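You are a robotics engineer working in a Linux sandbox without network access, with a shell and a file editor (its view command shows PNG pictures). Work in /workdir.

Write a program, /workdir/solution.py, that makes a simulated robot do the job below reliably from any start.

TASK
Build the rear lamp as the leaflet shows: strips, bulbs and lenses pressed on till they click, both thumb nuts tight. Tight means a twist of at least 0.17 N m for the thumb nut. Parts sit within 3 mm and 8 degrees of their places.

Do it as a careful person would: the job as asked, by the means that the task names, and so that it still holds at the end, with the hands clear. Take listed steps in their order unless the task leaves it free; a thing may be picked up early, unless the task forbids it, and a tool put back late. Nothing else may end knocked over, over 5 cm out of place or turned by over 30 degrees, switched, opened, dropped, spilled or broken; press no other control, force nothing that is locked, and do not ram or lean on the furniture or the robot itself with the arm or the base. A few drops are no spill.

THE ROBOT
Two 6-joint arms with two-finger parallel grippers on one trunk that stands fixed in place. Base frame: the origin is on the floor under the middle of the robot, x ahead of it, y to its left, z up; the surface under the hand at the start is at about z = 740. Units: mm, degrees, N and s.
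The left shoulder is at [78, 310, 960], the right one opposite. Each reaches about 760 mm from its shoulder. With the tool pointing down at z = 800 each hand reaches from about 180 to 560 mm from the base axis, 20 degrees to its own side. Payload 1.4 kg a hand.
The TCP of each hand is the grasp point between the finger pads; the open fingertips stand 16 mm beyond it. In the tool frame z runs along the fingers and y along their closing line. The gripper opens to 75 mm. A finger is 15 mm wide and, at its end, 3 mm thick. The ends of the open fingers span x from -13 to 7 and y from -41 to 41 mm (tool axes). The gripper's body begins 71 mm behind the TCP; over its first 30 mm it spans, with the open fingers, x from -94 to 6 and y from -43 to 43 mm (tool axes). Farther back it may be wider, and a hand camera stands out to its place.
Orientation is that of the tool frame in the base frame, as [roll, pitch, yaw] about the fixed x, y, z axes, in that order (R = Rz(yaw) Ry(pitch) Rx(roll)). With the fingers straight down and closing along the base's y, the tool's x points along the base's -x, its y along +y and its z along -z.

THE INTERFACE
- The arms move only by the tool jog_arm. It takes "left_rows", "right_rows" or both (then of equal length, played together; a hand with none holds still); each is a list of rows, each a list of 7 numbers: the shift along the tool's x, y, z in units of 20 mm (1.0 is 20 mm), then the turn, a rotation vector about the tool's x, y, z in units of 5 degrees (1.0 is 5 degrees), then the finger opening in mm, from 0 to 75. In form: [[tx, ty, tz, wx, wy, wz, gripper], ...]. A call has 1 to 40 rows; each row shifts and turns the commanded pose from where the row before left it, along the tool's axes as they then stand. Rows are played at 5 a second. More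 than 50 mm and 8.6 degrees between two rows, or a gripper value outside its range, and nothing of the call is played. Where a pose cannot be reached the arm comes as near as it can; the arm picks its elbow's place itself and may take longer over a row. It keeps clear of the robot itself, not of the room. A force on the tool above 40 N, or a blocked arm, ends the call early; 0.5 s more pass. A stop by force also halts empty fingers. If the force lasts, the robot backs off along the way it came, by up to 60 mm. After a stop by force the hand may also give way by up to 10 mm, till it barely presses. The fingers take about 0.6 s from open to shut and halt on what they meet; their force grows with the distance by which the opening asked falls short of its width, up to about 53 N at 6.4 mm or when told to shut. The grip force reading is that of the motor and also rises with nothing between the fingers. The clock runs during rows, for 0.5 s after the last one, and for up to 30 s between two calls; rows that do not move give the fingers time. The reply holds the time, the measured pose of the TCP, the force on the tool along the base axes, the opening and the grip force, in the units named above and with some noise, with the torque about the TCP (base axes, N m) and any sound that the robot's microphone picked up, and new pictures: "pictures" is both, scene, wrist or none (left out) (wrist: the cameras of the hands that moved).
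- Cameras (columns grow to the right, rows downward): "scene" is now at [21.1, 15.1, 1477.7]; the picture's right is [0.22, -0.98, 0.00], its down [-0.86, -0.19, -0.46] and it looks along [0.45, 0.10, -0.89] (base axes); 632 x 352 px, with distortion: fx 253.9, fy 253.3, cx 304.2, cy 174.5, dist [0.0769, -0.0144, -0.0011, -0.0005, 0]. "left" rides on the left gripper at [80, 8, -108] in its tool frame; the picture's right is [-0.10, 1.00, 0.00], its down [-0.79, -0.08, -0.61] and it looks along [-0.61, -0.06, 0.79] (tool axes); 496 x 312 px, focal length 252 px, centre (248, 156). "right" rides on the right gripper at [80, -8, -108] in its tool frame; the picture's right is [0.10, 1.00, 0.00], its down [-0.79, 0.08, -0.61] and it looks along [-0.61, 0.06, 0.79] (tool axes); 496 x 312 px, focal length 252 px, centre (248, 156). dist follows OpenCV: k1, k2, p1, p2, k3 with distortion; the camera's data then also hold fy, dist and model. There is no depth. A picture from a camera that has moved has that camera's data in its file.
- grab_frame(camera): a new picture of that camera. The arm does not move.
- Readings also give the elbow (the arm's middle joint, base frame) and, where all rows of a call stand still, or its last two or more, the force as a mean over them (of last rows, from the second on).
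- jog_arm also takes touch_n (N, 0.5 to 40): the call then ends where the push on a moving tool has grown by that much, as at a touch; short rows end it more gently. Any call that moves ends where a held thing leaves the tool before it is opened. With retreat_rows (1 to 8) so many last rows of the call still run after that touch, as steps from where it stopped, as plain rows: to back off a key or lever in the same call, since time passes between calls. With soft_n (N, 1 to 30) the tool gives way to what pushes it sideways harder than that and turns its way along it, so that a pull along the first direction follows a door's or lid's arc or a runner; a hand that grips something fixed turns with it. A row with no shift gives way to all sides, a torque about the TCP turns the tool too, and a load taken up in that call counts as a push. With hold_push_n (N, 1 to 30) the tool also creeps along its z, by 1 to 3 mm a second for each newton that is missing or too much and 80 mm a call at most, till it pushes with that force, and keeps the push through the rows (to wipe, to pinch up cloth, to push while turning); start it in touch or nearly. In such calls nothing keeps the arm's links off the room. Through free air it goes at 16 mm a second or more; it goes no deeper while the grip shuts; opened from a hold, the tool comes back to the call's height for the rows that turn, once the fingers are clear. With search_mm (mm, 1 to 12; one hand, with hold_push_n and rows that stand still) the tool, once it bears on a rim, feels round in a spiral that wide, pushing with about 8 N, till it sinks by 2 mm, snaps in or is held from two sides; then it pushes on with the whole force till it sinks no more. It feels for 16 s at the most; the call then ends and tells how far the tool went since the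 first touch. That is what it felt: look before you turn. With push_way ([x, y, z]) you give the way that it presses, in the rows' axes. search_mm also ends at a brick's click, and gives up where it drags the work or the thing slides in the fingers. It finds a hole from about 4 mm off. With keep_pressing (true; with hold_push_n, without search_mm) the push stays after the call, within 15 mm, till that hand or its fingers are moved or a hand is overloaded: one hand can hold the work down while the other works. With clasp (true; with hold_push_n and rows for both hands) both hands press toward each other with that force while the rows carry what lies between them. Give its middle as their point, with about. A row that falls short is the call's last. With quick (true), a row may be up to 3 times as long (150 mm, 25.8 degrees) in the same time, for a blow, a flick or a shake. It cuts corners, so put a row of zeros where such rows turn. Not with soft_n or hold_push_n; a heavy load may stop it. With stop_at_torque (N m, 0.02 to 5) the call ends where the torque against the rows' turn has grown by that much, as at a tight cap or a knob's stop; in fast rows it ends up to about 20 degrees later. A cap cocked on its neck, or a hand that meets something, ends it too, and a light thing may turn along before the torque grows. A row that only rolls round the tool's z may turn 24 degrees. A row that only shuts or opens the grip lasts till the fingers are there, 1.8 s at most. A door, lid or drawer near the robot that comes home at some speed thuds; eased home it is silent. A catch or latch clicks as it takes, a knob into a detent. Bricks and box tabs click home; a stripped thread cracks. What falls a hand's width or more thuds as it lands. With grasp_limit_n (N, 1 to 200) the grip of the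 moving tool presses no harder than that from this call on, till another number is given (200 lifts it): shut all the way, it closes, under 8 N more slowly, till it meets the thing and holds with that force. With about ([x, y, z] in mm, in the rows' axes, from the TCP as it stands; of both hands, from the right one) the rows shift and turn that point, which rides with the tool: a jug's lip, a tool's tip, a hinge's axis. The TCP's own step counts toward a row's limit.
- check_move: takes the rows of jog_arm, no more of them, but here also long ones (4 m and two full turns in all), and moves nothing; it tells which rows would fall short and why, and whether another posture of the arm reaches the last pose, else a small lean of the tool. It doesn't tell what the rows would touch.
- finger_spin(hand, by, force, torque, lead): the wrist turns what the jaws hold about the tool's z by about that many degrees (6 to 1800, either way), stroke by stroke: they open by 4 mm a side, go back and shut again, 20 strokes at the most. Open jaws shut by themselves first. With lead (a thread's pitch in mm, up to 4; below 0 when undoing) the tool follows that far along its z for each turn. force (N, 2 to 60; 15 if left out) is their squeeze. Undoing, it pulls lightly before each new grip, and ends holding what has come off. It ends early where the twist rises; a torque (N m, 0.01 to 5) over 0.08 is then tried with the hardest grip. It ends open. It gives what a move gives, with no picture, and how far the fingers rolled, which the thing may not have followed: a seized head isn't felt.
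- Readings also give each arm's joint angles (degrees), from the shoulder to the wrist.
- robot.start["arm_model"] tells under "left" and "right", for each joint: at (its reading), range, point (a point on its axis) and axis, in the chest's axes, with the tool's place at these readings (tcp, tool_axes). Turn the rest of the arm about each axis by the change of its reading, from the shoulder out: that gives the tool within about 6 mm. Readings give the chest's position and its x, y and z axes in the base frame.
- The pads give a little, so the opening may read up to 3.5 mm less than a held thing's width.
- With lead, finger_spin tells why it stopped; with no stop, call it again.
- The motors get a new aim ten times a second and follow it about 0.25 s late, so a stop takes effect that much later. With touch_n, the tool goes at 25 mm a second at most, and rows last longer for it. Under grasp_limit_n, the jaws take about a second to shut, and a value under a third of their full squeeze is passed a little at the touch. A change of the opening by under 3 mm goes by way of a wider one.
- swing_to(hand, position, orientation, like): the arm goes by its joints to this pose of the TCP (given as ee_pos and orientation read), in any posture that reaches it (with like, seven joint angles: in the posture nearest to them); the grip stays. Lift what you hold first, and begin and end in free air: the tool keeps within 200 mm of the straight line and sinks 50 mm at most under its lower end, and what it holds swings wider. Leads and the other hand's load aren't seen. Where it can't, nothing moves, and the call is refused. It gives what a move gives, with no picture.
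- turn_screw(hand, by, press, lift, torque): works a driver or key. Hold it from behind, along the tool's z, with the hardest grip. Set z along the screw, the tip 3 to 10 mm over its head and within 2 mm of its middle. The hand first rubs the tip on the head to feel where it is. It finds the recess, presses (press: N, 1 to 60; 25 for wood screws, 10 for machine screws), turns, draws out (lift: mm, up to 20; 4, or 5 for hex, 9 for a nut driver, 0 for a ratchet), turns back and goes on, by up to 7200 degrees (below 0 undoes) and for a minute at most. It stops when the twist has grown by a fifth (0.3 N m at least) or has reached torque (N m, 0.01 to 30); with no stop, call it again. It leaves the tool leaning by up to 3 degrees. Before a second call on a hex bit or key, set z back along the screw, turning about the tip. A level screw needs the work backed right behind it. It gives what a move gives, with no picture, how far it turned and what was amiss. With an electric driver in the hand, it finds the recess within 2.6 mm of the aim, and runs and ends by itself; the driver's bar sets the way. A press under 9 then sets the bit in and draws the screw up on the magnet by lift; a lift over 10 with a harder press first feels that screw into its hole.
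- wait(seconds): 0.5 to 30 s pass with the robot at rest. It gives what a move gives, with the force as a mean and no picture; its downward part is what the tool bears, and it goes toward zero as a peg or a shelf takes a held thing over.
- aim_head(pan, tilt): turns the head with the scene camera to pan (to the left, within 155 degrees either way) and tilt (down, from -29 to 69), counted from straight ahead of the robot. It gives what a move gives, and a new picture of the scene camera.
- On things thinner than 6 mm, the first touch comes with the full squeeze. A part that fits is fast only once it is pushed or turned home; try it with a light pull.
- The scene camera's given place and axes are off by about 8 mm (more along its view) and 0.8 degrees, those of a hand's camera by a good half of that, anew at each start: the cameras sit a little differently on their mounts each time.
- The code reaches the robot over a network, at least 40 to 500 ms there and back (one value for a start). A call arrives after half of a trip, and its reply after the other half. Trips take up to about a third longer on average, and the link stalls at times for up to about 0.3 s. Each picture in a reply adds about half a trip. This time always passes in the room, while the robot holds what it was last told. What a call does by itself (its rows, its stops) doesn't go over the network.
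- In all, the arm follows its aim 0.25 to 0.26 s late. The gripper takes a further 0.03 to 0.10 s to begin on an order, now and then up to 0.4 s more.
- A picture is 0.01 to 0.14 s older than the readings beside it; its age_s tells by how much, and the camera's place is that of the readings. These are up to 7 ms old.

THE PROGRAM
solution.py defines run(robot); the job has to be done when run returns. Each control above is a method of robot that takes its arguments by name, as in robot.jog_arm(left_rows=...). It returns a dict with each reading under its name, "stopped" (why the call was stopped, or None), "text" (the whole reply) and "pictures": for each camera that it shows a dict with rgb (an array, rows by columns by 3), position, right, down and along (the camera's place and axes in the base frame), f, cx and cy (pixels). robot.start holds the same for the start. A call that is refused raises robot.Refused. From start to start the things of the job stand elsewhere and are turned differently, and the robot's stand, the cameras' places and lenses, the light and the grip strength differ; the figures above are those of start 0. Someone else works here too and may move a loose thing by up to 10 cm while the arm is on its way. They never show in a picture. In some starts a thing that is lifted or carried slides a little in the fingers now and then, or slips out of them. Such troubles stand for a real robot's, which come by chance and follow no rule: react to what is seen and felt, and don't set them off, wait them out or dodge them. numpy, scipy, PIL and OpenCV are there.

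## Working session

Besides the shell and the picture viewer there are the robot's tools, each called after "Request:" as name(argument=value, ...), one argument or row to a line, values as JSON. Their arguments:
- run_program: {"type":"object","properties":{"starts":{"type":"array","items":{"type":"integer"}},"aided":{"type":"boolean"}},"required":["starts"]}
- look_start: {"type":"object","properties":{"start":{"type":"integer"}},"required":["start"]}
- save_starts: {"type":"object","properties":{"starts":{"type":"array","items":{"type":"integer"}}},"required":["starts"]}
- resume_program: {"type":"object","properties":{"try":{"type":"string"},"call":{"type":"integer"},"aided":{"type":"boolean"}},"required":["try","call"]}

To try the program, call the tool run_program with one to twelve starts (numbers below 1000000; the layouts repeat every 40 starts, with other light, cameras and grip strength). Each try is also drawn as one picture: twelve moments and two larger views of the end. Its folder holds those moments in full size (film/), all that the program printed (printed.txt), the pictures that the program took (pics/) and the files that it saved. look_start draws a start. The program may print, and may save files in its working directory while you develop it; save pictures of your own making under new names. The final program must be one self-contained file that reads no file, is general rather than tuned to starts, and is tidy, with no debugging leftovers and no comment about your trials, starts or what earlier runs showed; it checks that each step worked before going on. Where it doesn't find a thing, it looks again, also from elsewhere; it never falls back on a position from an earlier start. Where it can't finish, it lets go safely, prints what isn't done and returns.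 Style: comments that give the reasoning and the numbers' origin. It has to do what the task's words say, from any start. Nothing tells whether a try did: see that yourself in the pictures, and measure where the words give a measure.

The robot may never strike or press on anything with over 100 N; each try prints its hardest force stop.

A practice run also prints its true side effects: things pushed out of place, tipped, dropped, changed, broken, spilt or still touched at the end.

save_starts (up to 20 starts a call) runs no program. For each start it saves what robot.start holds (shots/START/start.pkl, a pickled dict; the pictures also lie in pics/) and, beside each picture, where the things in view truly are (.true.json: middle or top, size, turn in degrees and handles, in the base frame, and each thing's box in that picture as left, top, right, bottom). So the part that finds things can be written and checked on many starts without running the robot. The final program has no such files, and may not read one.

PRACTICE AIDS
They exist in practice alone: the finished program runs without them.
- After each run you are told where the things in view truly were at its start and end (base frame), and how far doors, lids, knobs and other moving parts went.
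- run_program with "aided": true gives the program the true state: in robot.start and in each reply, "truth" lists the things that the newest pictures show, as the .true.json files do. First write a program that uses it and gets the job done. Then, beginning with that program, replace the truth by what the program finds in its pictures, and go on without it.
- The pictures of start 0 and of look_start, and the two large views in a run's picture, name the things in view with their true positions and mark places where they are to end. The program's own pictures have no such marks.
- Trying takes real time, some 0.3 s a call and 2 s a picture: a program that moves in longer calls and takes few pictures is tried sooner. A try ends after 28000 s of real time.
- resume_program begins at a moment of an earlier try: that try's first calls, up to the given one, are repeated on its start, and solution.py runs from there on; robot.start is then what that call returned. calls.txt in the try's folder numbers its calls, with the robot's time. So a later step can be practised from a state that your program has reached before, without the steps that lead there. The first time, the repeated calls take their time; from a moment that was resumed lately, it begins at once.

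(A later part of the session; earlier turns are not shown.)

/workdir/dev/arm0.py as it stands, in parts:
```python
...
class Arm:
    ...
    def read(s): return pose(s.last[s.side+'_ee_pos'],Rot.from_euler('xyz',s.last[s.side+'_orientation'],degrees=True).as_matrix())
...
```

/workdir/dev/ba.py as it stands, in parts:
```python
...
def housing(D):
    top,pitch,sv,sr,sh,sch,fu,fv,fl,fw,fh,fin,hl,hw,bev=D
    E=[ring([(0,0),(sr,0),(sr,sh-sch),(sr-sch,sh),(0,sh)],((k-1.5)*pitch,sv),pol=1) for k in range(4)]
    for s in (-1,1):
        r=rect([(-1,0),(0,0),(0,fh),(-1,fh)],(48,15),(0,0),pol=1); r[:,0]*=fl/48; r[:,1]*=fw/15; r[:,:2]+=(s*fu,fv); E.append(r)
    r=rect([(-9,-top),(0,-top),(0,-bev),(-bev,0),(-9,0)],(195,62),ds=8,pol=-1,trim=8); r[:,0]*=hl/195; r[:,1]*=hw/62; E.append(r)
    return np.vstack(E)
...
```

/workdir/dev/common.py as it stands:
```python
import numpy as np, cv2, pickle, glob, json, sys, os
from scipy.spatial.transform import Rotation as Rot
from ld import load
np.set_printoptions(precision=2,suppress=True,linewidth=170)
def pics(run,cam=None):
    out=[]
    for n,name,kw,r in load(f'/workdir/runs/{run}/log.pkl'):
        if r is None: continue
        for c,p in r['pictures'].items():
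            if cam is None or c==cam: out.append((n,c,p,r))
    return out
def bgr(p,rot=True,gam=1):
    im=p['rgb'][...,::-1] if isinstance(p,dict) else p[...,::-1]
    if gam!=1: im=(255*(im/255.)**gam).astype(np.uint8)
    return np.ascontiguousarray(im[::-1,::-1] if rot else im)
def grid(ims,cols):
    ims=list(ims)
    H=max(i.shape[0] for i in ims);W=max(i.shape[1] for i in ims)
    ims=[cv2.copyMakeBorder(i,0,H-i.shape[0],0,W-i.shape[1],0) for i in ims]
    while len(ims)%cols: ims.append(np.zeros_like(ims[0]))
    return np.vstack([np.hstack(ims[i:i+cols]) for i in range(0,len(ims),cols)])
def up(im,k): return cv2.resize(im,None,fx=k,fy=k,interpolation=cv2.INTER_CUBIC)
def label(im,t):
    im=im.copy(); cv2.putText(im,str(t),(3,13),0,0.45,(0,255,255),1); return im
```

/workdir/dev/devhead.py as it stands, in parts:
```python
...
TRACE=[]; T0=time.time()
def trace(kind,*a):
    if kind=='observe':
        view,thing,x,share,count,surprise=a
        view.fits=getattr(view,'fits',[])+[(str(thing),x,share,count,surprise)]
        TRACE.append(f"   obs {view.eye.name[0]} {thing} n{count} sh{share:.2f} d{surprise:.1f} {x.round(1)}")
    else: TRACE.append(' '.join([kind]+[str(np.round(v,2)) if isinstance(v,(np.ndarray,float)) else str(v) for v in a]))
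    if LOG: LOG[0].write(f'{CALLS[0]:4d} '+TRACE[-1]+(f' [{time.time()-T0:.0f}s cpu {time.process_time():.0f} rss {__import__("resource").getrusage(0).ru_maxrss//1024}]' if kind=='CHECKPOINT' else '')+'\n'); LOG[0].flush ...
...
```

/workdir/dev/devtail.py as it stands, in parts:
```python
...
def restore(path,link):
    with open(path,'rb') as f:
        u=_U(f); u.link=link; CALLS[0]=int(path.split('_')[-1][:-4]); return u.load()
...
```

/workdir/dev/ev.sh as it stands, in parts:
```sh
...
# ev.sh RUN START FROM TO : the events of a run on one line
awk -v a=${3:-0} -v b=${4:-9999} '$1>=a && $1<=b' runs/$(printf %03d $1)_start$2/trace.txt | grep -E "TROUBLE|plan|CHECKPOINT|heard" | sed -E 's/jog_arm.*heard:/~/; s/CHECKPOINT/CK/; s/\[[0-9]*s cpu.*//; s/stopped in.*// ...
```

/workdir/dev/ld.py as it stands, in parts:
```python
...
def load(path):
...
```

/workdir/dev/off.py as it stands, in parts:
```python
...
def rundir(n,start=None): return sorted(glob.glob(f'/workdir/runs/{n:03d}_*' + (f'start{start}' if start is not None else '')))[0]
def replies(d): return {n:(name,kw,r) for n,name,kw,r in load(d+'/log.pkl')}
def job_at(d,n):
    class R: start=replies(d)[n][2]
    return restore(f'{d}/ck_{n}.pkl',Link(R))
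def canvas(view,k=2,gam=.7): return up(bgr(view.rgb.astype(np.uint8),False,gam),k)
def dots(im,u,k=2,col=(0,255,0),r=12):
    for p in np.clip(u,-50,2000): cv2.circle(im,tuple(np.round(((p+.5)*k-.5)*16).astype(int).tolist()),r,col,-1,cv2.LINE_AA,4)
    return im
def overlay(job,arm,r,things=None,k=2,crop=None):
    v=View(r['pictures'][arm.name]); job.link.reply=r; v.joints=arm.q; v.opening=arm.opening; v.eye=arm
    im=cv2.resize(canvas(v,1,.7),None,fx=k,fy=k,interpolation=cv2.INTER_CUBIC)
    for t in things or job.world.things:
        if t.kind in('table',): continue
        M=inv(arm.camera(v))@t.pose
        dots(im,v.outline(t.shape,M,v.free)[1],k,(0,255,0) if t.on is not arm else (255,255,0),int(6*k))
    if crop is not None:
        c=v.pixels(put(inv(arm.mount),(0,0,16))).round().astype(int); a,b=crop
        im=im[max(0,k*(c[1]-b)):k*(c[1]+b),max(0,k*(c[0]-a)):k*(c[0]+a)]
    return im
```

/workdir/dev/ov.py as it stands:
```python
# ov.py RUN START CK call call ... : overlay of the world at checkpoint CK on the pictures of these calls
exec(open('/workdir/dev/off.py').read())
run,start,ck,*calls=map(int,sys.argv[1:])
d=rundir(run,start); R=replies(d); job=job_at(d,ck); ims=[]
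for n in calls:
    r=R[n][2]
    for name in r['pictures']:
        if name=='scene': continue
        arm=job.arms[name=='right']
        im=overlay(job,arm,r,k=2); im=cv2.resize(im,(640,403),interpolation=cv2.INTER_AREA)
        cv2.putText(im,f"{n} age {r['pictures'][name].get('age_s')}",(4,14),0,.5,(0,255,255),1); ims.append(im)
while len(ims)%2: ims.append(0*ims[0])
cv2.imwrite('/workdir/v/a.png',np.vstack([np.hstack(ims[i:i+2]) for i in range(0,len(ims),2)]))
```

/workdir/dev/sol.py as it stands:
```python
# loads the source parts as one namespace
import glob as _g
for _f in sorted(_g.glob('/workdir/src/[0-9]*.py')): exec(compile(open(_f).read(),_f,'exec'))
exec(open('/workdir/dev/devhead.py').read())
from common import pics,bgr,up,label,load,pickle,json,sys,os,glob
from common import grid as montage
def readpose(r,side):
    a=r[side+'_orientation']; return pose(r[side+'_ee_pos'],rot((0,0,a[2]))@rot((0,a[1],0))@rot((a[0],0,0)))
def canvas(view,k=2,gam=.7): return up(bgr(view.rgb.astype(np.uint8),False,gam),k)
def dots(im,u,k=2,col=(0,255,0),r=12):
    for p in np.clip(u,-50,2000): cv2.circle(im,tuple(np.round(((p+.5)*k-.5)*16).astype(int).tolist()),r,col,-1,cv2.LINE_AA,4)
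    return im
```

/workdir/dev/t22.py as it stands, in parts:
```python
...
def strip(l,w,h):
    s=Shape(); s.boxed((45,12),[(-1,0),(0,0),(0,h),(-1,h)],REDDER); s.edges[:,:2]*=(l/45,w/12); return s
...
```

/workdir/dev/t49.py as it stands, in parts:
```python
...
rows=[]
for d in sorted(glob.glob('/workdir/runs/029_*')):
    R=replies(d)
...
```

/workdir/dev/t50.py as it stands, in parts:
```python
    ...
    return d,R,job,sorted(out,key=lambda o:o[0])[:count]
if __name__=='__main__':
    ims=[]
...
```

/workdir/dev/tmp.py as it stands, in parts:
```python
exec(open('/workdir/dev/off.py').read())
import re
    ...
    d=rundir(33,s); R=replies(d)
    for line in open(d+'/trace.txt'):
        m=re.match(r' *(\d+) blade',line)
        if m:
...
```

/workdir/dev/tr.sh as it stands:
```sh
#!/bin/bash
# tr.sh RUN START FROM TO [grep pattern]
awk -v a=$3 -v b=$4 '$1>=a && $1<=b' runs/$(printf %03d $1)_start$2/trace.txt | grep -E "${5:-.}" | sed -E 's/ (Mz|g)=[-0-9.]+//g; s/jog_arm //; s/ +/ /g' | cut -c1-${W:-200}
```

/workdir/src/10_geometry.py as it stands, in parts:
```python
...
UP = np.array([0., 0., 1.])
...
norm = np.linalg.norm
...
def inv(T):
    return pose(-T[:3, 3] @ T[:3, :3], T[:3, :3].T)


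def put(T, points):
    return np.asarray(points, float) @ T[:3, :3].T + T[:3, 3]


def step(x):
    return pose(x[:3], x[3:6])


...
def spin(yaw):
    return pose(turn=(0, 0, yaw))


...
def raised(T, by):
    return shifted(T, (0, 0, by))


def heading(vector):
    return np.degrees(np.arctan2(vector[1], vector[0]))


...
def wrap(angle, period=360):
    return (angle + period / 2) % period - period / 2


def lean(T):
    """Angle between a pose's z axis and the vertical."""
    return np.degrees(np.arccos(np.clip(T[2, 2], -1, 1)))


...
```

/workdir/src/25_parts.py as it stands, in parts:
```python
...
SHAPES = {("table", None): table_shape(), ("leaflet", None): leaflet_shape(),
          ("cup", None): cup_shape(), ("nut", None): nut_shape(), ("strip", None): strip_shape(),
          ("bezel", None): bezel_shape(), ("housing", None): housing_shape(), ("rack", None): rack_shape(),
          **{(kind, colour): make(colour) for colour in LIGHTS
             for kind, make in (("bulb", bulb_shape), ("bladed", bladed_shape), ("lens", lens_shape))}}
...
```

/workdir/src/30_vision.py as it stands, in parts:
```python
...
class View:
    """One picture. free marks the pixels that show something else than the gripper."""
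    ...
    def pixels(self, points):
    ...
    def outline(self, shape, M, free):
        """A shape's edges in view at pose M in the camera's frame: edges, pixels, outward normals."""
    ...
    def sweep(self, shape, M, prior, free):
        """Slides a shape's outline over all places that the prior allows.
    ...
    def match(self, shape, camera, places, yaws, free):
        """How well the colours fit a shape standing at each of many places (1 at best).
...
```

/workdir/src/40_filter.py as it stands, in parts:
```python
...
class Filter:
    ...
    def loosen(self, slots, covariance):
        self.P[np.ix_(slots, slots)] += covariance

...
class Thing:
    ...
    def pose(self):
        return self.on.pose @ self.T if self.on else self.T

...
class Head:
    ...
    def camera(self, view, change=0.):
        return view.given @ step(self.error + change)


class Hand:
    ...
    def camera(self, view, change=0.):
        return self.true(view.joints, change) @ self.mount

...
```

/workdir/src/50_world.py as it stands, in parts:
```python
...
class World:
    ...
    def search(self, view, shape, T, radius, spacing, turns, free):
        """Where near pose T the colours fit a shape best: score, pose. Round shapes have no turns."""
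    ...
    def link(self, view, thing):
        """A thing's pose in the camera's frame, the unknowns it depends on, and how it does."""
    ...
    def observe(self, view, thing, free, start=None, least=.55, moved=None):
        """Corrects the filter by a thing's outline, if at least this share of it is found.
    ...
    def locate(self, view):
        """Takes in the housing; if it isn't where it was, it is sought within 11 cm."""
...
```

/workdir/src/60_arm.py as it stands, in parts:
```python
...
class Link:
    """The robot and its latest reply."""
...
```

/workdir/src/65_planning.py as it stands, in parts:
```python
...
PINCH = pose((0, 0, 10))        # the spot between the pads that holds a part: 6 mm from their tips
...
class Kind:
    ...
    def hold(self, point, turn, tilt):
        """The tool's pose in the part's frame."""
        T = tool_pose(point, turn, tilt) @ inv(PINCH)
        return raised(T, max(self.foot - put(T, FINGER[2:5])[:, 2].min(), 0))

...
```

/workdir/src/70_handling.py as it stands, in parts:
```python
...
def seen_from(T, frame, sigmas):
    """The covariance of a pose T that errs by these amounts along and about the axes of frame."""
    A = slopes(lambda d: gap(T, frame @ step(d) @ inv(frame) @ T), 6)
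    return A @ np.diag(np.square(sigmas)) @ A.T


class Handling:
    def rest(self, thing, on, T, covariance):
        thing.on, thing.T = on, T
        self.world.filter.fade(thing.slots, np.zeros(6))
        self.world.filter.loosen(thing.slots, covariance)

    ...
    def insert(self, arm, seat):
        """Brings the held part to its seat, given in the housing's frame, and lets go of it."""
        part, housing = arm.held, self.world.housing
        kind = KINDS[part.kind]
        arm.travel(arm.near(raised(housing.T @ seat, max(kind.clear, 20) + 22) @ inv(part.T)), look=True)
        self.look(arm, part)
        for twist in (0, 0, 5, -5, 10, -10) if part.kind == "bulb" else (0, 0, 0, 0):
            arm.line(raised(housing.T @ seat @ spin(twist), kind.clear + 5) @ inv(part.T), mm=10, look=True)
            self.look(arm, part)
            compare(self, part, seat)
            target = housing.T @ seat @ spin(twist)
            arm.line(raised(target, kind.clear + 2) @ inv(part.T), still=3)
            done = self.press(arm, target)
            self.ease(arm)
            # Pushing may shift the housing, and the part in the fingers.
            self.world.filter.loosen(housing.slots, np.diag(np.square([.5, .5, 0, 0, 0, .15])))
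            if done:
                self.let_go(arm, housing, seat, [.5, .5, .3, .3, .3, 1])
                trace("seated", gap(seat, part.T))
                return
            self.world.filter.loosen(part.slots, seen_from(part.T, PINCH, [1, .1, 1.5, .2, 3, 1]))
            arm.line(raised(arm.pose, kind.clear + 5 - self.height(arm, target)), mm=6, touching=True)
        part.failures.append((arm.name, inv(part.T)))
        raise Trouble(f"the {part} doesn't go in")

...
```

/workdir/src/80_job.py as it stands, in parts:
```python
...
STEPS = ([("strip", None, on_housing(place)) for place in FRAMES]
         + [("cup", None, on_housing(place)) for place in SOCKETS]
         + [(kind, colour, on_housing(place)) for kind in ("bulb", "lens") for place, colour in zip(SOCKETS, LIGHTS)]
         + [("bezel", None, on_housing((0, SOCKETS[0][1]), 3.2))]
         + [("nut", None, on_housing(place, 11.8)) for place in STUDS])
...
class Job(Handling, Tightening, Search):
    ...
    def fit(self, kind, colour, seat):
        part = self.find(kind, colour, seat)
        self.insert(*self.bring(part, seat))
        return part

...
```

View /workdir/v/a.png

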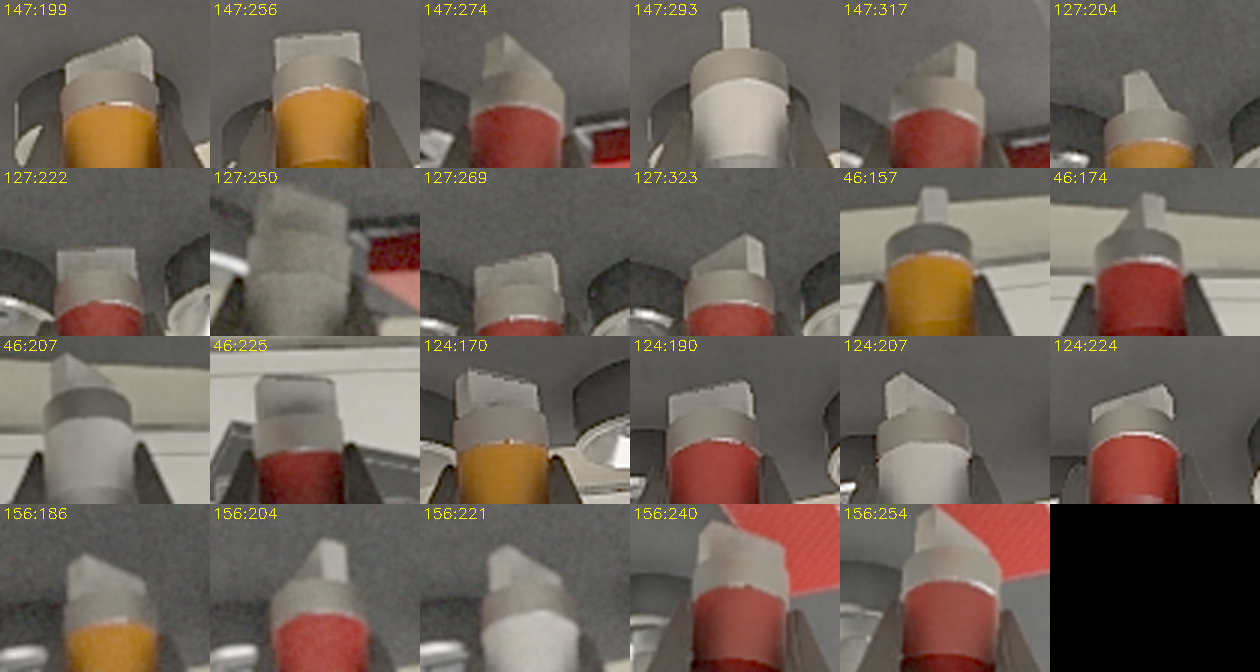

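```bash
cd /workdir && cat > dev/t51.py <<'E'
# blade test set: (arm, view, bulb in hand, true yaw)
exec(open('/workdir/dev/off.py').read())
import re,os,copy
def cases():
    for d in sorted(glob.glob('/workdir/runs/03[0-9]_*')+glob.glob('/workdir/runs/029_*')+glob.glob('/workdir/runs/04[0-9]_*')):
        if not os.path.exists(d+'/trace.txt'): continue
        lines=open(d+'/trace.txt').read().split('\n'); R=None
        for i,line in enumerate(lines):
            m=re.match(r' *(\d+) blade',line)
            if not m: continue
            n=int(m.group(1)); nxt=[l for l in lines[i:] if 'CHECKPOINT' in l][:1]
            if not nxt or 'over' not in nxt[0] or int(nxt[0].split()[0])>n+4: continue
            R=R or replies(d); k=int(nxt[0].split()[0])
            class Rb: start=R[n][2]
            job=restore(f'{d}/ck_{k}.pkl',Link(Rb)); arm=[a for a in job.arms if a.held][0]; bulb=arm.held
            tr=[t for t in R[n][2].get('truth') or [] if 'bulb' in t['name'] and norm(np.array(t['centre'])-put(bulb.pose,(0,0,17)))<12]
            if not tr: continue
            yield d[-12:]+f':{n}',job,arm,bulb,tr[0]['yaw']
if __name__=='__main__':
    C=[]
    for name,job,arm,bulb,yaw in cases():
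        view=arm.view(); C.append((name,view.rgb,view.given,view.focal,view.centre,view.inner,arm.mount,arm.pose,bulb.T,bulb.colour,yaw))
    pickle.dump(C,open('/workdir/dev/blades.pkl','wb')); print(len(C))
E
OMP_NUM_THREADS=1 python dev/t51.py; cat > dev/t52.py <<'E'
exec(open('/workdir/dev/off.py').read())
C=pickle.load(open('/workdir/dev/blades.pkl','rb'))
def mkview(rgb,focal,centre):
    return View(dict(rgb=rgb,f=focal[0],cx=centre[0]+.5,cy=centre[1]+.5,right=(1,0,0),down=(0,1,0),along=(0,0,1),position=(0,0,0)))
def blade(view,inner,M,prior,colour):
    shape=SHAPES['bulb',colour]
    x,post,share,_=view.fit(shape,M,prior,inner,(3,2,2),start=view.sweep(shape,M,prior,inner)[0])
    if share>.45: M,prior=M@step(x),post+.15*prior
    prior=prior+np.diag([0,0,0,0,0,25]); shape=SHAPES['bladed',colour]; fits={}
    for turn in range(0,180,10):
        R=np.kron(np.eye(2),spin(turn)[:3,:3]); P=R.T@prior@R; N=M@spin(turn)
        fits[turn]=view.fit(shape,N,P,inner,(3,2,2),least=LEAST,start=view.sweep(shape,N,P,inner)[0])
    turn=max(fits,key=lambda t:fits[t][2])
    return M@spin(turn)@step(fits[turn][0]),fits[turn][2],share
rng=np.random.default_rng(0)
for LEAST in (3,1.5):
  E=[]
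  for name,rgb,given,focal,centre,inner,mount,tool,T,colour,yaw in C:
    view=mkview(rgb,focal,centre); e=[]
    for k in range(3):
        T0=PINCH@step(rng.normal(size=6)*[1.5,.3,1.8,.3,1,2])@inv(PINCH)@T@spin(rng.uniform(0,180))
        M,sh,sh0=blade(view,inner,inv(mount)@T0,seen_from(T0,PINCH,[1.5,.3,1.8,.3,1,2]),colour)
        e.append(wrap(heading((tool@mount@M)[:3,0])-yaw,180))
    E+=e
    if max(map(abs,e))>4: print(name,colour,np.round(e),round(sh,2),round(sh0,2))
  print(LEAST,len(E),np.percentile(np.abs(E),[50,80,90,95]))
E
OMP_NUM_THREADS=1 python dev/t52.py
```

```text
37
029_start156:183 orange [6. 3. 4.] 0.73 0.88
029_start156:237 red [8. 4. 1.] 0.6 0.62
033_start127:222 red [6. 2. 6.] 0.59 0.74
033_start127:250 white [-3.  8.  9.] 0.61 0.53
033_start130:145 orange [-3. -5. -5.] 0.58 0.79
033_start130:181 white [-5. -2. -1.] 0.65 0.76
033_start130:214 red [4. 2. 1.] 0.51 0.79
033_start145:192 red [-0. -6.  2.] 0.6 0.82
033_start145:227 red [-1. -4. -5.] 0.69 0.85
033_start147:199 orange [-6. -5. -5.] 0.65 0.79
033_start147:317 red [-1. -5. -3.] 0.5 0.71
033_start156:204 red [-10.  -8.   1.] 0.67 0.88
033_start156:254 red [6. 2. 3.] 0.7 0.71
/033_start46:174 red [ 2. -3. -6.] 0.58 0.85
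/033_start46:207 white [-2. -6.  4.] 0.58 0.76
/033_start46:225 red [ 36. -54.  45.] 0.28 0.74
3 111 [2.09 4.66 6.02 8.03]
033_start124:170 orange [6. 3. 4.] 0.86 0.85
033_start124:224 red [-0.  1. -5.] 0.83 0.85
033_start127:222 red [3. 6. 6.] 0.74 0.68
033_start127:250 white [-2.  5. 11.] 0.72 0.68
033_start127:269 red [ 5.  5. 10.] 0.75 0.68
033_start127:323 red [-6. -5. -1.] 0.86 0.94
033_start130:145 orange [ 4. -9. -4.] 0.67 0.79
033_start130:214 red [4. 4. 5.] 0.72 0.82
033_start145:192 red [-0. -9.  5.] 0.77 0.79
033_start147:199 orange [-6. -4. -0.] 0.65 0.62
033_start147:293 white [-2. -2.  5.] 0.81 0.91
033_start147:317 red [-0. -4. -6.] 0.68 0.65
033_start156:186 orange [4. 1. 2.] 0.88 0.97
033_start156:204 red [-4. -0.  2.] 0.84 0.85
033_start156:254 red [ 3.  6. -2.] 0.84 0.71
/033_start46:174 red [-5. -1.  1.] 0.73 0.82
/033_start46:207 white [-68. -43.   3.] 0.63 0.53
/033_start46:225 red [-43.  67. -45.] 0.51 0.76
1.5 111 [ 2.48  4.57  6.13 10.88]
```

```bash
cd /workdir && cat > dev/st.py <<'E'
# st.py RUN : how insertions went, by kind: first lower (L), felt true (F), felt false (f)
import sys,glob,re,collections
S=collections.defaultdict(list)
for run in sys.argv[1:]:
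  for d in sorted(glob.glob(f'/workdir/runs/{int(run):03d}_*')):
    cur=None; seq=''; err=''
    for l in open(d+'/trace.txt'):
        m=re.search(r'CHECKPOINT (?:\w+ )?(\w+) over',l)
        if m: cur=m.group(1); seq+='o'; first=l.split()[0] if seq=='o' else first
        if 'COMPARE' in l and not err: err=re.sub(r'\s+',' ',l.split('COMPARE')[1].split('[')[1]).strip()
        if ' felt ' in l: seq+='F' if 'True' in l else 'f'
        if ' seated' in l or ("doesn't go in" in l):
            S[cur].append((seq+('' if 'seated' in l else '!'),d.split('start')[1]+':'+first,err)); seq=''; err=''
for k,v in S.items():
    print(k,dict(collections.Counter(s for s,_,_ in v)))
    print('   ',' | '.join(f'{w} {s} [{e}' for s,w,e in v if s!='o' and (k!='lens' or '!' not in s))[:900])
E
python dev/st.py 33
```

```text
strip {'ofoF': 1, 'o': 14, 'of': 1, 'oF': 1}
    123:57 ofoF [ | 124:60 of [ | 139:76 oF [1.05 0.33 -3.55] 0.2
cup {'o': 24, 'ofofofof!': 1, 'oF': 3, 'ofoF': 3}
    127:99 ofofofof! [0.47 -0.95 1.21] 0.0 | 127:188 oF [0.21 -1.63 -0.14] 0.0 | 130:127 oF [1.34 -3.91 2.66] 0.0 | 145:151 ofoF [-0.53 -2.98 1.23] 0.0 | 156:170 oF [-0.47 -1.06 0.46] 0.0 | 46:90 ofoF [-1.06 3.05 0.04] 0.0 | 46:117 ofoF [-0.54 2.41 0.62] 0.0
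bulb {'oF': 1, 'o': 25, 'ofo': 1, 'ofofofofofof!': 3}
    124:172 oF [0.2 1.63 0.72] 4.33 | 127:224 ofo [-0.16 -0.33 1.16] -11.12 | 127:271 ofofofofofof! [0.66 -0.65 1.64] -27.44 | 147:201 ofofofofofof! [-0.73 0.25 0.46] -17.12 | 46:227 ofofofofofof! [-1.36 -0.18 -3.26] -62.14
lens {'o': 15, 'ofofofof!': 24, 'ofofo': 1}
    145:503 ofofo [
bezel {'o': 2}
    
nut {'oF': 2, 'o': 1}
    127:441 oF [-1.35 -3.12 -1.62] 0.0 | 130:389 oF [
```

```bash
cd /workdir && cat > dev/t53.py <<'E'
# t53.py RUN:START:CK ... : close-up overlay of the held part at a checkpoint
exec(open('/workdir/dev/off.py').read())
ims=[]
for a in sys.argv[1:]:
    run,s,n=map(int,a.split(':')); d=rundir(run,s); job=job_at(d,n); r=job.link.reply
    arm=[a for a in job.arms if a.held][0]; part=arm.held
    v=View(r['pictures'][arm.name]); v.joints=arm.q; v.eye=arm; k=3
    im=cv2.resize(canvas(v,1,.6),None,fx=k,fy=k,interpolation=cv2.INTER_CUBIC)
    M=inv(arm.mount)@part.T; dots(im,v.outline(part.shape,M,v.free)[1],k,(255,255,0),14)
    H=job.world.housing; dots(im,v.outline(H.shape,inv(arm.camera(v))@H.pose,v.free)[1],k,(0,255,0),12)
    c=v.pixels(put(M,(0,0,5))).round().astype(int); im=im[k*(c[1]-55):k*(c[1]+45),k*(c[0]-70):k*(c[0]+70)]
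    tr=[t for t in r.get('truth',[]) if part.kind in t['name'] and norm(np.array(t['centre'])-part.pose[:3,3])<25]
    print(a,'tilt est',round(lean(part.pose),1),'true',[t['tilt'] for t in tr],'grip',round(180-lean(arm.pose)),'in hand',part.T[:3,3],'open',arm.opening)
    cv2.putText(im,a,(2,14),0,.5,(0,255,255),1); ims.append(im)
while len(ims)%3: ims.append(0*ims[0])
cv2.imwrite('/workdir/v/a.png',np.vstack([np.hstack(ims[i:i+3]) for i in range(0,len(ims),3)]))
E
OMP_NUM_THREADS=1 python dev/t53.py 33:130:127 33:145:151 33:46:90 33:46:117 33:127:441 34:130:363; W=110 dev/tr.sh 33 130 119 127 "obs . cup|grip|COMP"; W=110 dev/tr.sh 33 46 110 117 "obs . cup|grip|COMP"
```

```text
33:130:127 tilt est 0.4 true [1] grip 31 in hand [10.63 -0.06 14.84] open 43.6
33:145:151 tilt est 0.2 true [1] grip 39 in hand [ 6.75  0.16 19.47] open 43.8
33:46:90 tilt est 0.4 true [0] grip 47 in hand [10.84 -0.19 17.93] open 43.9
33:46:117 tilt est 1.3 true [1] grip 29 in hand [ 8.27  0.06 18.57] open 42.8
33:127:441 tilt est 0.1 true [1] grip 40 in hand [ 4.46  0.01 18.09] open 23.1
34:130:363 tilt est 1.0 true [2] grip 1 in hand [-0.83 -0.02 20.46] open 22.8
 120 obs r cup n69 sh0.67 d2.6 [-1.1 -2.7 -0.6 -0.3 0.2 0.1]
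 121 obs r cup n67 sh0.55 d1.1 [-1.5 -0.1 0.3 -0.1 0.1 0. ]
 122 at grip [ 0.46 0.92 -0.24 -0.05 0.07 -0.34]
 126 obs r cup n65 sh0.55 d1.2 [-1.3 0.1 0.5 -0.5 0.3 0.7]
 126 obs r cup n64 sh0.81 d1.3 [-5.1 -0.1 2.1 -0.9 1.1 1.3]
 127 obs r cup n65 sh0.80 d0.5 [-0.3 0. 0.1 0.2 0.3 -0.2]
 127 obs r cup n65 sh0.80 d0.3 [-0.7 0. 0.3 0.4 0.4 -0.4]
 127 COMPARE cup [ 1.34 -3.91 2.66] 0.0
 110 obs l cup n69 sh0.74 d0.9 [-0.4 -0. 0.2 -0. -0. 0.1]
 111 obs l cup n69 sh0.77 d2.9 [ 0. 1.7 1.9 0.3 -0.1 0.1]
 112 at grip [-2.91 0.71 -0.08 -0.16 -0.3 -0.09]
 116 obs l cup n67 sh0.66 d0.7 [-0.5 -0.4 0.7 0.1 -0.2 0.1]
 116 obs l cup n67 sh0.76 d0.8 [-2.3 -2.2 1.9 -0.1 0.3 -0.3]
 117 obs l cup n66 sh0.61 d1.2 [-0.3 -0.3 -0.1 -0.6 0.5 0.1]
 117 obs l cup n66 sh0.66 d0.5 [-1.3 -1.5 0.6 -0.8 0.9 -0.1]
 117 COMPARE cup [-0.54 2.41 0.62] 0.0
```

View /workdir/v/a.png

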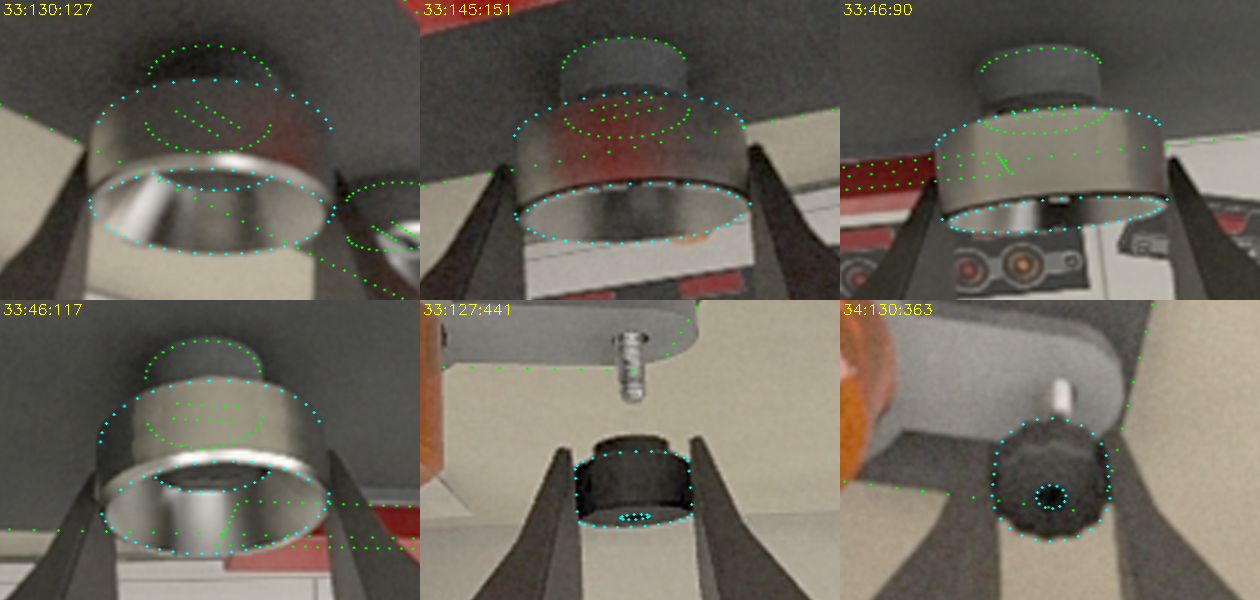

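```bash
cd /workdir && cat dev/replay.py | head -30; cat > dev/t54.py <<'E'
# replays each pick of a run up to the first look over the seat, and compares the estimate with the truth
exec(open('/workdir/dev/off.py').read())
import re,os,collections
class Stop(Exception): pass
class Tape:
    class Refused(Exception): pass
    def __init__(s,R,n): s.R,s.n,s.start=R,n,R[n][2]
    def __getattr__(s,name):
        def call(**kw):
            s.n+=1
            if s.R[s.n][0]!=name or ('pictures' in kw)!=('pictures' in s.R[s.n][1]) or set(k for k in kw if 'rows' in k)!=set(k for k in s.R[s.n][1] if 'rows' in k): raise Stop('diverged')
            return s.R[s.n][2]
        return call
def checkpoint(*a): pass
_cmp=compare
def compare(job,part,seat):
    TRACE.clear(); _cmp(job,part,seat); job.result=part; raise Stop('ok')
def episodes(runs,kinds):
    for d in sorted(g for r in runs for g in glob.glob(f'/workdir/runs/{r:03d}_*')):
        L=open(d+'/trace.txt').read().split('\n'); R=None
        ck=[(int(l.split()[0]),l.split('CHECKPOINT')[1].split('[')[0].strip()) for l in L if 'CHECKPOINT' in l]
        done=0
        for (n,a),(m,b) in zip(ck,ck[1:]):
            if not a.endswith('over'):
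                if b.split()[-2] in kinds and m-n<12:
                    R=R or replies(d); yield d,R,n,done
                done+=1
def evaluate(runs,kinds,variants):
    out=collections.defaultdict(list)
    for d,R,n,done in episodes(runs,kinds):
        row=[]; memo={}
        for name,setup in variants.items():
            setup(); tape=Tape(R,n); job=restore(f'{d}/ck_{n}.pkl',Link(tape))
            job.steps=list(STEPS)[done:]; kind,colour,seat=job.steps[0]
            try: job.fit(kind,colour,raised(seat,6*(kind=='nut')))
            except (Stop,Trouble,KeyError) as e:
                t=[x for x in TRACE if x.startswith('COMPARE')]
                if str(e)!='ok' or not t: break
                e=np.array(t[0].split('[')[1].split(']')[0].split(),float); arm=[a for a in job.arms if a.held][0]
                u=(inv(job.world.housing.T)@arm.pose)[:3,0]*(1,1,0); u/=norm(u)
                row.append((e@u,e@np.cross(UP,u),e[2]))
        else:
            out[kind].append((180-lean(arm.pose),np.array(row),d[-3:]+f':{n}'))
    for kind,v in out.items():
        for lo,hi in ((0,15),(15,60)):
            A=np.array([r for t,r,_ in v if lo<=t<hi])
            if len(A):
                for i,name in enumerate(variants): print(kind,lo,len(A),name.ljust(8),'mean',A[:,i].mean(0),'rms',np.sqrt((A[:,i]**2).mean(0)),'max',norm(A[:,i,:2],axis=1).max().round(1))
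    return out
E
cat > dev/t55.py <<'E'
exec(open('/workdir/dev/t54.py').read())
look0=Handling.look
def blind(self,arm,part):
    if part.on is arm: self.world.locate(arm.view())
    else: look0(self,arm,part)
def A(): Handling.look=look0
def B(): Handling.look=blind
evaluate([33],sys.argv[1:],{'now':A,'blind':B})
E
time OMP_NUM_THREADS=1 python dev/t55.py cup nut lens strip bezel
```

```text
from sol import *
np.set_printoptions(legacy='1.25')
def handview(w,h,p,r):
    v=View(p); v.joints=joints(h.sign,readpose(r,h.name)); v.opening=r[h.name+'_opening']
    v.paint(v.free,[put(inv(h.mount),l) for l in finger_shape(v.opening,h.mount[:3,3]).lumps],0,2)
    w.filter.fade(h.slots[15:],h.PLAY); h.error[15:]=0
    w.develop(v,h); return v
def start_world(p,r):
    w=World(); head=Head(); w.filter.add(head,head.SIGMAS); v=View(p)
    L=[PLATE]+[l for side,sg in (('left',1),('right',-1)) for l in arm_lumps(sg,joints(sg,readpose(r,side)))]
    v.paint(v.free,[put(inv(v.given),l) for l in L],0,2); w.develop(v,head)
    free=w.unhidden(v,None)
    s,T=w.search(v,SHAPES['housing',None],(400,250,TABLE),400,14,range(0,180,10),free)
    y=heading(T[:3,0]); s,T=w.search(v,SHAPES['housing',None],T[:3,3],20,3,np.r_[y-8:y+9:2,y+172:y+189:2],free)
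    w.housing=w.add('housing',None,T); w.observe(v,w.housing,free,least=.3); info=[round(s,2),v.fits[-1][2:4]]
    y=heading(T[:3,0]); s,T=w.search(v,SHAPES['table',None],T[:3,3],220,15,np.arange(y-12,y+13,3),free)
    w.table=w.add('table',None,T); w.observe(v,w.table,free,least=.3); info+=[round(s,2),v.fits[-1][2:4]]
    w.develop(v,head)
    y=wrap(heading(w.table.T[:3,0])+90,180)-90
    s,T=w.search(v,SHAPES['leaflet',None],w.table.T[:3,3],300,10,np.arange(y-12,y+13,3),free)
    w.leaflet=w.add('leaflet',None,T); w.observe(v,w.leaflet,free,least=.1); info+=[round(s,2),v.fits[-1][2:4]]
    return w,head,v,info
def overlay(w,v,k=2,things=None):
    im=canvas(v,k)
    for t in things or w.things: dots(im,v.outline(t.shape,inv(v.eye.camera(v))@t.T,v.free)[1],k)
    return im
if __name__=='__main__':
    import time; ims=[]
    for st in (41,43,44,47,55,64):
        t0=time.time(); n,c,p,r=pics(f'006_start{st}','scene')[1]; w,head,v,info=start_world(p,r)Traceback (most recent call last):
  File "/workdir/dev/t55.py", line 8, in <module>
    evaluate([33],sys.argv[1:],{'now':A,'blind':B})
    ~~~~~~~~^^^^^^^^^^^^^^^^^^^^^^^^^^^^^^^^^^^^^^^
  File "<string>", line 30, in evaluate
  File "<string>", line 25, in episodes
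IndexError: list index out of range

real	2m5.417s
user	2m4.348s
sys	0m1.088s
```

```bash
cd /workdir && sed -i "s/if b.split()\[-2\] in kinds and m-n<12/if b.endswith('over') and b.split()[-2] in kinds and m-n<12/" dev/t54.py && cat > dev/t55.py <<'E'
exec(open('/workdir/dev/t54.py').read())
look0=Handling.look; carry0=Handling.carry
def blind(self,arm,part):
    if part.on is arm: self.world.locate(arm.view())
    else: look0(self,arm,part)
def mk(vert,grow):
    def carry(self,arm,part,T,hold):
        frame=inv(arm.pose)@pose((T@hold@PINCH)[:3,3],(0,0,heading(arm.pose[:3,1])-90))
        T=inv(arm.pose)@T; T[1,3]-=put(T@hold,PINCH[:3,3])[1]; arm.held=part
        self.rest(part,arm,T,seen_from(T,frame,[1.5,.3,vert,.3,1,1]))
    def look(self,arm,part):
        view, world = arm.view(), self.world
        world.locate(view)
        sliding = seen_from(part.T, PINCH, [1, .1, 1, .2, 2.5, 1])
        world.filter.loosen(part.slots, grow ** 2 * sliding)
        return world.observe(view, part, view.inner, least=.45)
    def f(): Handling.look=look; Handling.carry=carry
    return f
def A(): Handling.look=look0; Handling.carry=carry0
def B(): Handling.look=blind; Handling.carry=carry0
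evaluate([33],sys.argv[1:],{'now':A,'blind':B,'v.5':mk(.5,.1)})
E
(OMP_NUM_THREADS=1 python dev/t55.py cup > /tmp/o1 2>&1 &  OMP_NUM_THREADS=1 python dev/t55.py nut lens strip bezel > /tmp/o2 2>&1; wait); cat /tmp/o1 /tmp/o2
```

```text
cup 0 12 now      mean [-0.25  0.43 -0.53] rms [0.92 0.68 1.14] max 2.5
cup 0 12 blind    mean [-0.11  0.48 -0.61] rms [1.08 0.72 1.6 ] max 2.7
cup 0 12 v.5      mean [-0.32  0.45 -0.53] rms [0.98 0.7  1.55] max 2.2
cup 15 12 now      mean [1.72 0.11 0.61] rms [2.2  0.68 1.01] max 4.1
cup 15 12 blind    mean [ 0.81  0.09 -0.58] rms [2.1  0.67 1.18] max 4.4
cup 15 12 v.5      mean [ 0.3   0.05 -0.04] rms [1.59 0.76 0.72] max 3.0
strip 0 6 now      mean [-0.2   0.34  0.13] rms [0.48 0.65 1.7 ] max 1.1
strip 0 6 blind    mean [-0.87  0.24 -0.17] rms [1.22 0.69 1.2 ] max 2.2
strip 0 6 v.5      mean [-0.31  0.34  0.05] rms [0.56 0.66 1.09] max 1.2
strip 15 1 now      mean [-0.27  0.8   0.29] rms [0.27 0.8  0.29] max 0.8
strip 15 1 blind    mean [-0.62  0.7  -2.07] rms [0.62 0.7  2.07] max 0.9
strip 15 1 v.5      mean [-1.69  0.95 -0.98] rms [1.69 0.95 0.98] max 1.9
lens 0 12 now      mean [ 0.02 -0.45  0.69] rms [0.76 0.61 1.14] max 1.6
lens 0 12 blind    mean [-0.18 -0.37 -0.14] rms [1.01 0.56 1.94] max 2.6
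lens 0 12 v.5      mean [-0.22 -0.43  0.1 ] rms [0.89 0.6  1.72] max 2.6
lens 15 5 now      mean [-0.37 -0.59  0.17] rms [0.89 0.75 0.55] max 1.4
lens 15 5 blind    mean [ 1.56 -0.59  1.06] rms [2.16 0.79 1.28] max 3.5
lens 15 5 v.5      mean [ 0.05 -0.6   0.42] rms [0.68 0.77 0.68] max 1.3
bezel 0 2 now      mean [ 0.78 -0.8   0.18] rms [0.82 1.04 0.55] max 1.8
bezel 0 2 blind    mean [ 0.65 -0.65 -0.04] rms [0.68 1.02 0.94] max 1.7
bezel 0 2 v.5      mean [ 0.78 -0.79  0.18] rms [0.82 1.04 0.58] max 1.8
nut 0 1 now      mean [ 1.16 -1.13 -0.74] rms [1.16 1.13 0.74] max 1.6
nut 0 1 blind    mean [ 2.5  -1.13 -2.73] rms [2.5  1.13 2.73] max 2.7
nut 0 1 v.5      mean [-0.1  -1.12 -2.3 ] rms [0.1  1.12 2.3 ] max 1.1
nut 15 1 now      mean [ 2.65 -2.13 -1.62] rms [2.65 2.13 1.62] max 3.4
nut 15 1 blind    mean [ 2.92 -2.11 -4.53] rms [2.92 2.11 4.53] max 3.6
nut 15 1 v.5      mean [-0.23 -2.03 -2.33] rms [0.23 2.03 2.33] max 2.0
```

```bash
cd /workdir && W=130 dev/tr.sh 33 127 99 123 "lower|felt|COMP|search" | sed -E 's/\{.hold_push.*\} t=[0-9.]+//' ; W=130 dev/tr.sh 33 127 405 470 "lower|felt|COMP|search|TROU|seated|stroke|obs . (housing|nut)" | sed -E 's/\{.hold_push.*\} t=[0-9.]+//' | tail -32; grep -h "search_mm" runs/033_start127/trace.txt runs/034*/trace.txt | sed -E 's/.*g=[0-9.]+ //' | sed -E 's/[0-9.]+/N/g' | sort | uniq -c; OMP_NUM_THREADS=1 python dev/ov.py 33 127 441 440 441 99 107
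```

```text
 99 COMPARE cup [ 0.47 -0.95 1.21] 0.0
 101 lower 7.6 [ 0.28 -0.34 10.64 -0.12 0.12 -0.06] 5.37
 102 l 3  p
 102 felt [ 1.12 -1.94 9.58 1.87 0.57 -0.04] 8.02 False
 105 COMPARE cup [ 0.12 -1.71 0.33] 0.0
 107 lower 7.6 [ 0.54 -0.96 10.33 -0.38 -0.26 -0.07] 6.09
 108 l 3  
 108 felt [ 3.68 -3.47 7.59 2.36 1.98 -0.83] 7.77 False
 111 COMPARE cup [-0.05 -1.94 0.26] 0.0
 113 lower 7.6 [ 1.06 1. 10.05 -0.48 -0.21 0.2 ] 6.01
 114 l 3  
 114 felt [ 2.99 -2.62 7.36 2.93 0.57 -0.87] 7.84 False
 117 COMPARE cup [ 0.33 -2.31 1.35] 0.0
 119 lower 7.6 [ 1.11 -2.05 11.64 -1.03 -0.28 0.2 ] 7.26
 120 l 3  p=
 121 felt [21.22 10.21 11. 2.26 -2.43 0.19] 2.27 False
 435 obs l nut n42 sh0.45 d4.1 [-1.9 -1.5 -0. -0.2 0.3 0.5]
 440 obs l housing n14 sh0.93 d1.2 [-1. -1. -0.9 -0.2 0.2 0.1]
 440 obs l nut n42 sh0.69 d1.8 [ 0.3 -0.2 2.9 0.4 0. -0.3]
 440 obs l nut n42 sh0.69 d0.7 [ 0.4 -0.3 2.8 0.6 0.1 -0.4]
 441 obs l housing n19 sh0.52 d1.6 [-1.1 1. 0.2 0.2 0.2 -0.1]
 441 obs l nut n42 sh0.69 d0.2 [-0.1 0. 0. 0. 0.1 0. ]
 441 obs l nut n42 sh0.69 d0.1 [-0.1 0. 0.1 -0. 0.2 0.2]
 441 COMPARE nut [-1.35 -3.12 -1.62] 0.0
 443 lower 6 [ 0.25 0.26 7.45 -0. 0.07 0.01] 0.85
 444 lower 2 [ 2.49 -1.88 4.94 -0.39 -0.39 -0.02] 3.5
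 445 lower -2 [ 5.92 -3.7 3.31 -1.01 -1.05 0.06] 5.78
 446 l 3  p
 447 felt [ 14.2 -11.69 -8.85 -2.93 -2.66 -0.04] 1.06 True
 451 obs l housing n22 sh1.00 d2.5 [-1.9 -1. -1.4 -0.2 0.2 0.1]
 451 obs l nut n37 sh0.16 d1.4 [-0.2 0.1 -0.6 0. 0. 0. ]
 451 obs l nut n32 sh0.50 d2.2 [ -0.1 2.9 -4.2 -0.8 -11.5 -0.1]
 451 seated [ -0.12 2.86 -4.22 -0.85 -11.49 -0.12]
 451 stroke left 30 0.0
 452 obs l housing n33 sh0.90 d0.6 [ 0.1 0.4 -0.2 0. -0. 0. ]
 452 obs l nut n14 sh0.07 d0.3 [-0. -0.1 -0.1 -0. -0. -0. ]
 452 obs l nut n0 sh0.00 d0.0 [0. 0. 0. 0. 0. 0.]
 456 TROUBLE the fingers missed the nut on its stud
 458 stroke left 30 0.0
 459 obs l housing n32 sh0.88 d1.5 [ 0.7 0.2 0.1 0. -0.1 -0. ]
 459 obs l nut n12 sh0.17 d1.1 [ 1. -1.5 -1. -0.2 -0.2 -0.1]
 459 obs l nut n0 sh0.00 d0.0 [0. 0. 0. 0. 0. 0.]
 463 TROUBLE the fingers missed the nut on its stud
 463 stroke left 30 0.0
 464 obs l housing n33 sh0.90 d0.5 [ 0.2 -0.3 -0.1 -0. -0. -0. ]
 464 obs l nut n18 sh0.11 d1.0 [-1.7 1.6 1. 0.1 0.4 -0. ]
 464 obs l nut n0 sh0.00 d0.0 [0. 0. 0. 0. 0. 0.]
 468 TROUBLE the fingers missed the nut on its stud
      2 the left tool went since the first touch: [-N, -N, -N]
      1 the left tool went since the first touch: [-N, N, -N] stopped in row N (left hand): it sank and bears again, or is held from two sides; the commanded pose is now the measured one
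      9 the left tool went since the first touch: [N, -N, -N]
      1 the left tool went since the first touch: [N, -N, -N] stopped in row N (left hand): it sank and bears again, or is held from two sides; the commanded pose is now the measured one
      1 the left tool went since the first touch: [N, -N, N]
      3 the left tool went since the first touch: [N, N, -N] stopped in row N (left hand): it sank and bears again, or is held from two sides; the commanded pose is now the measured one
```

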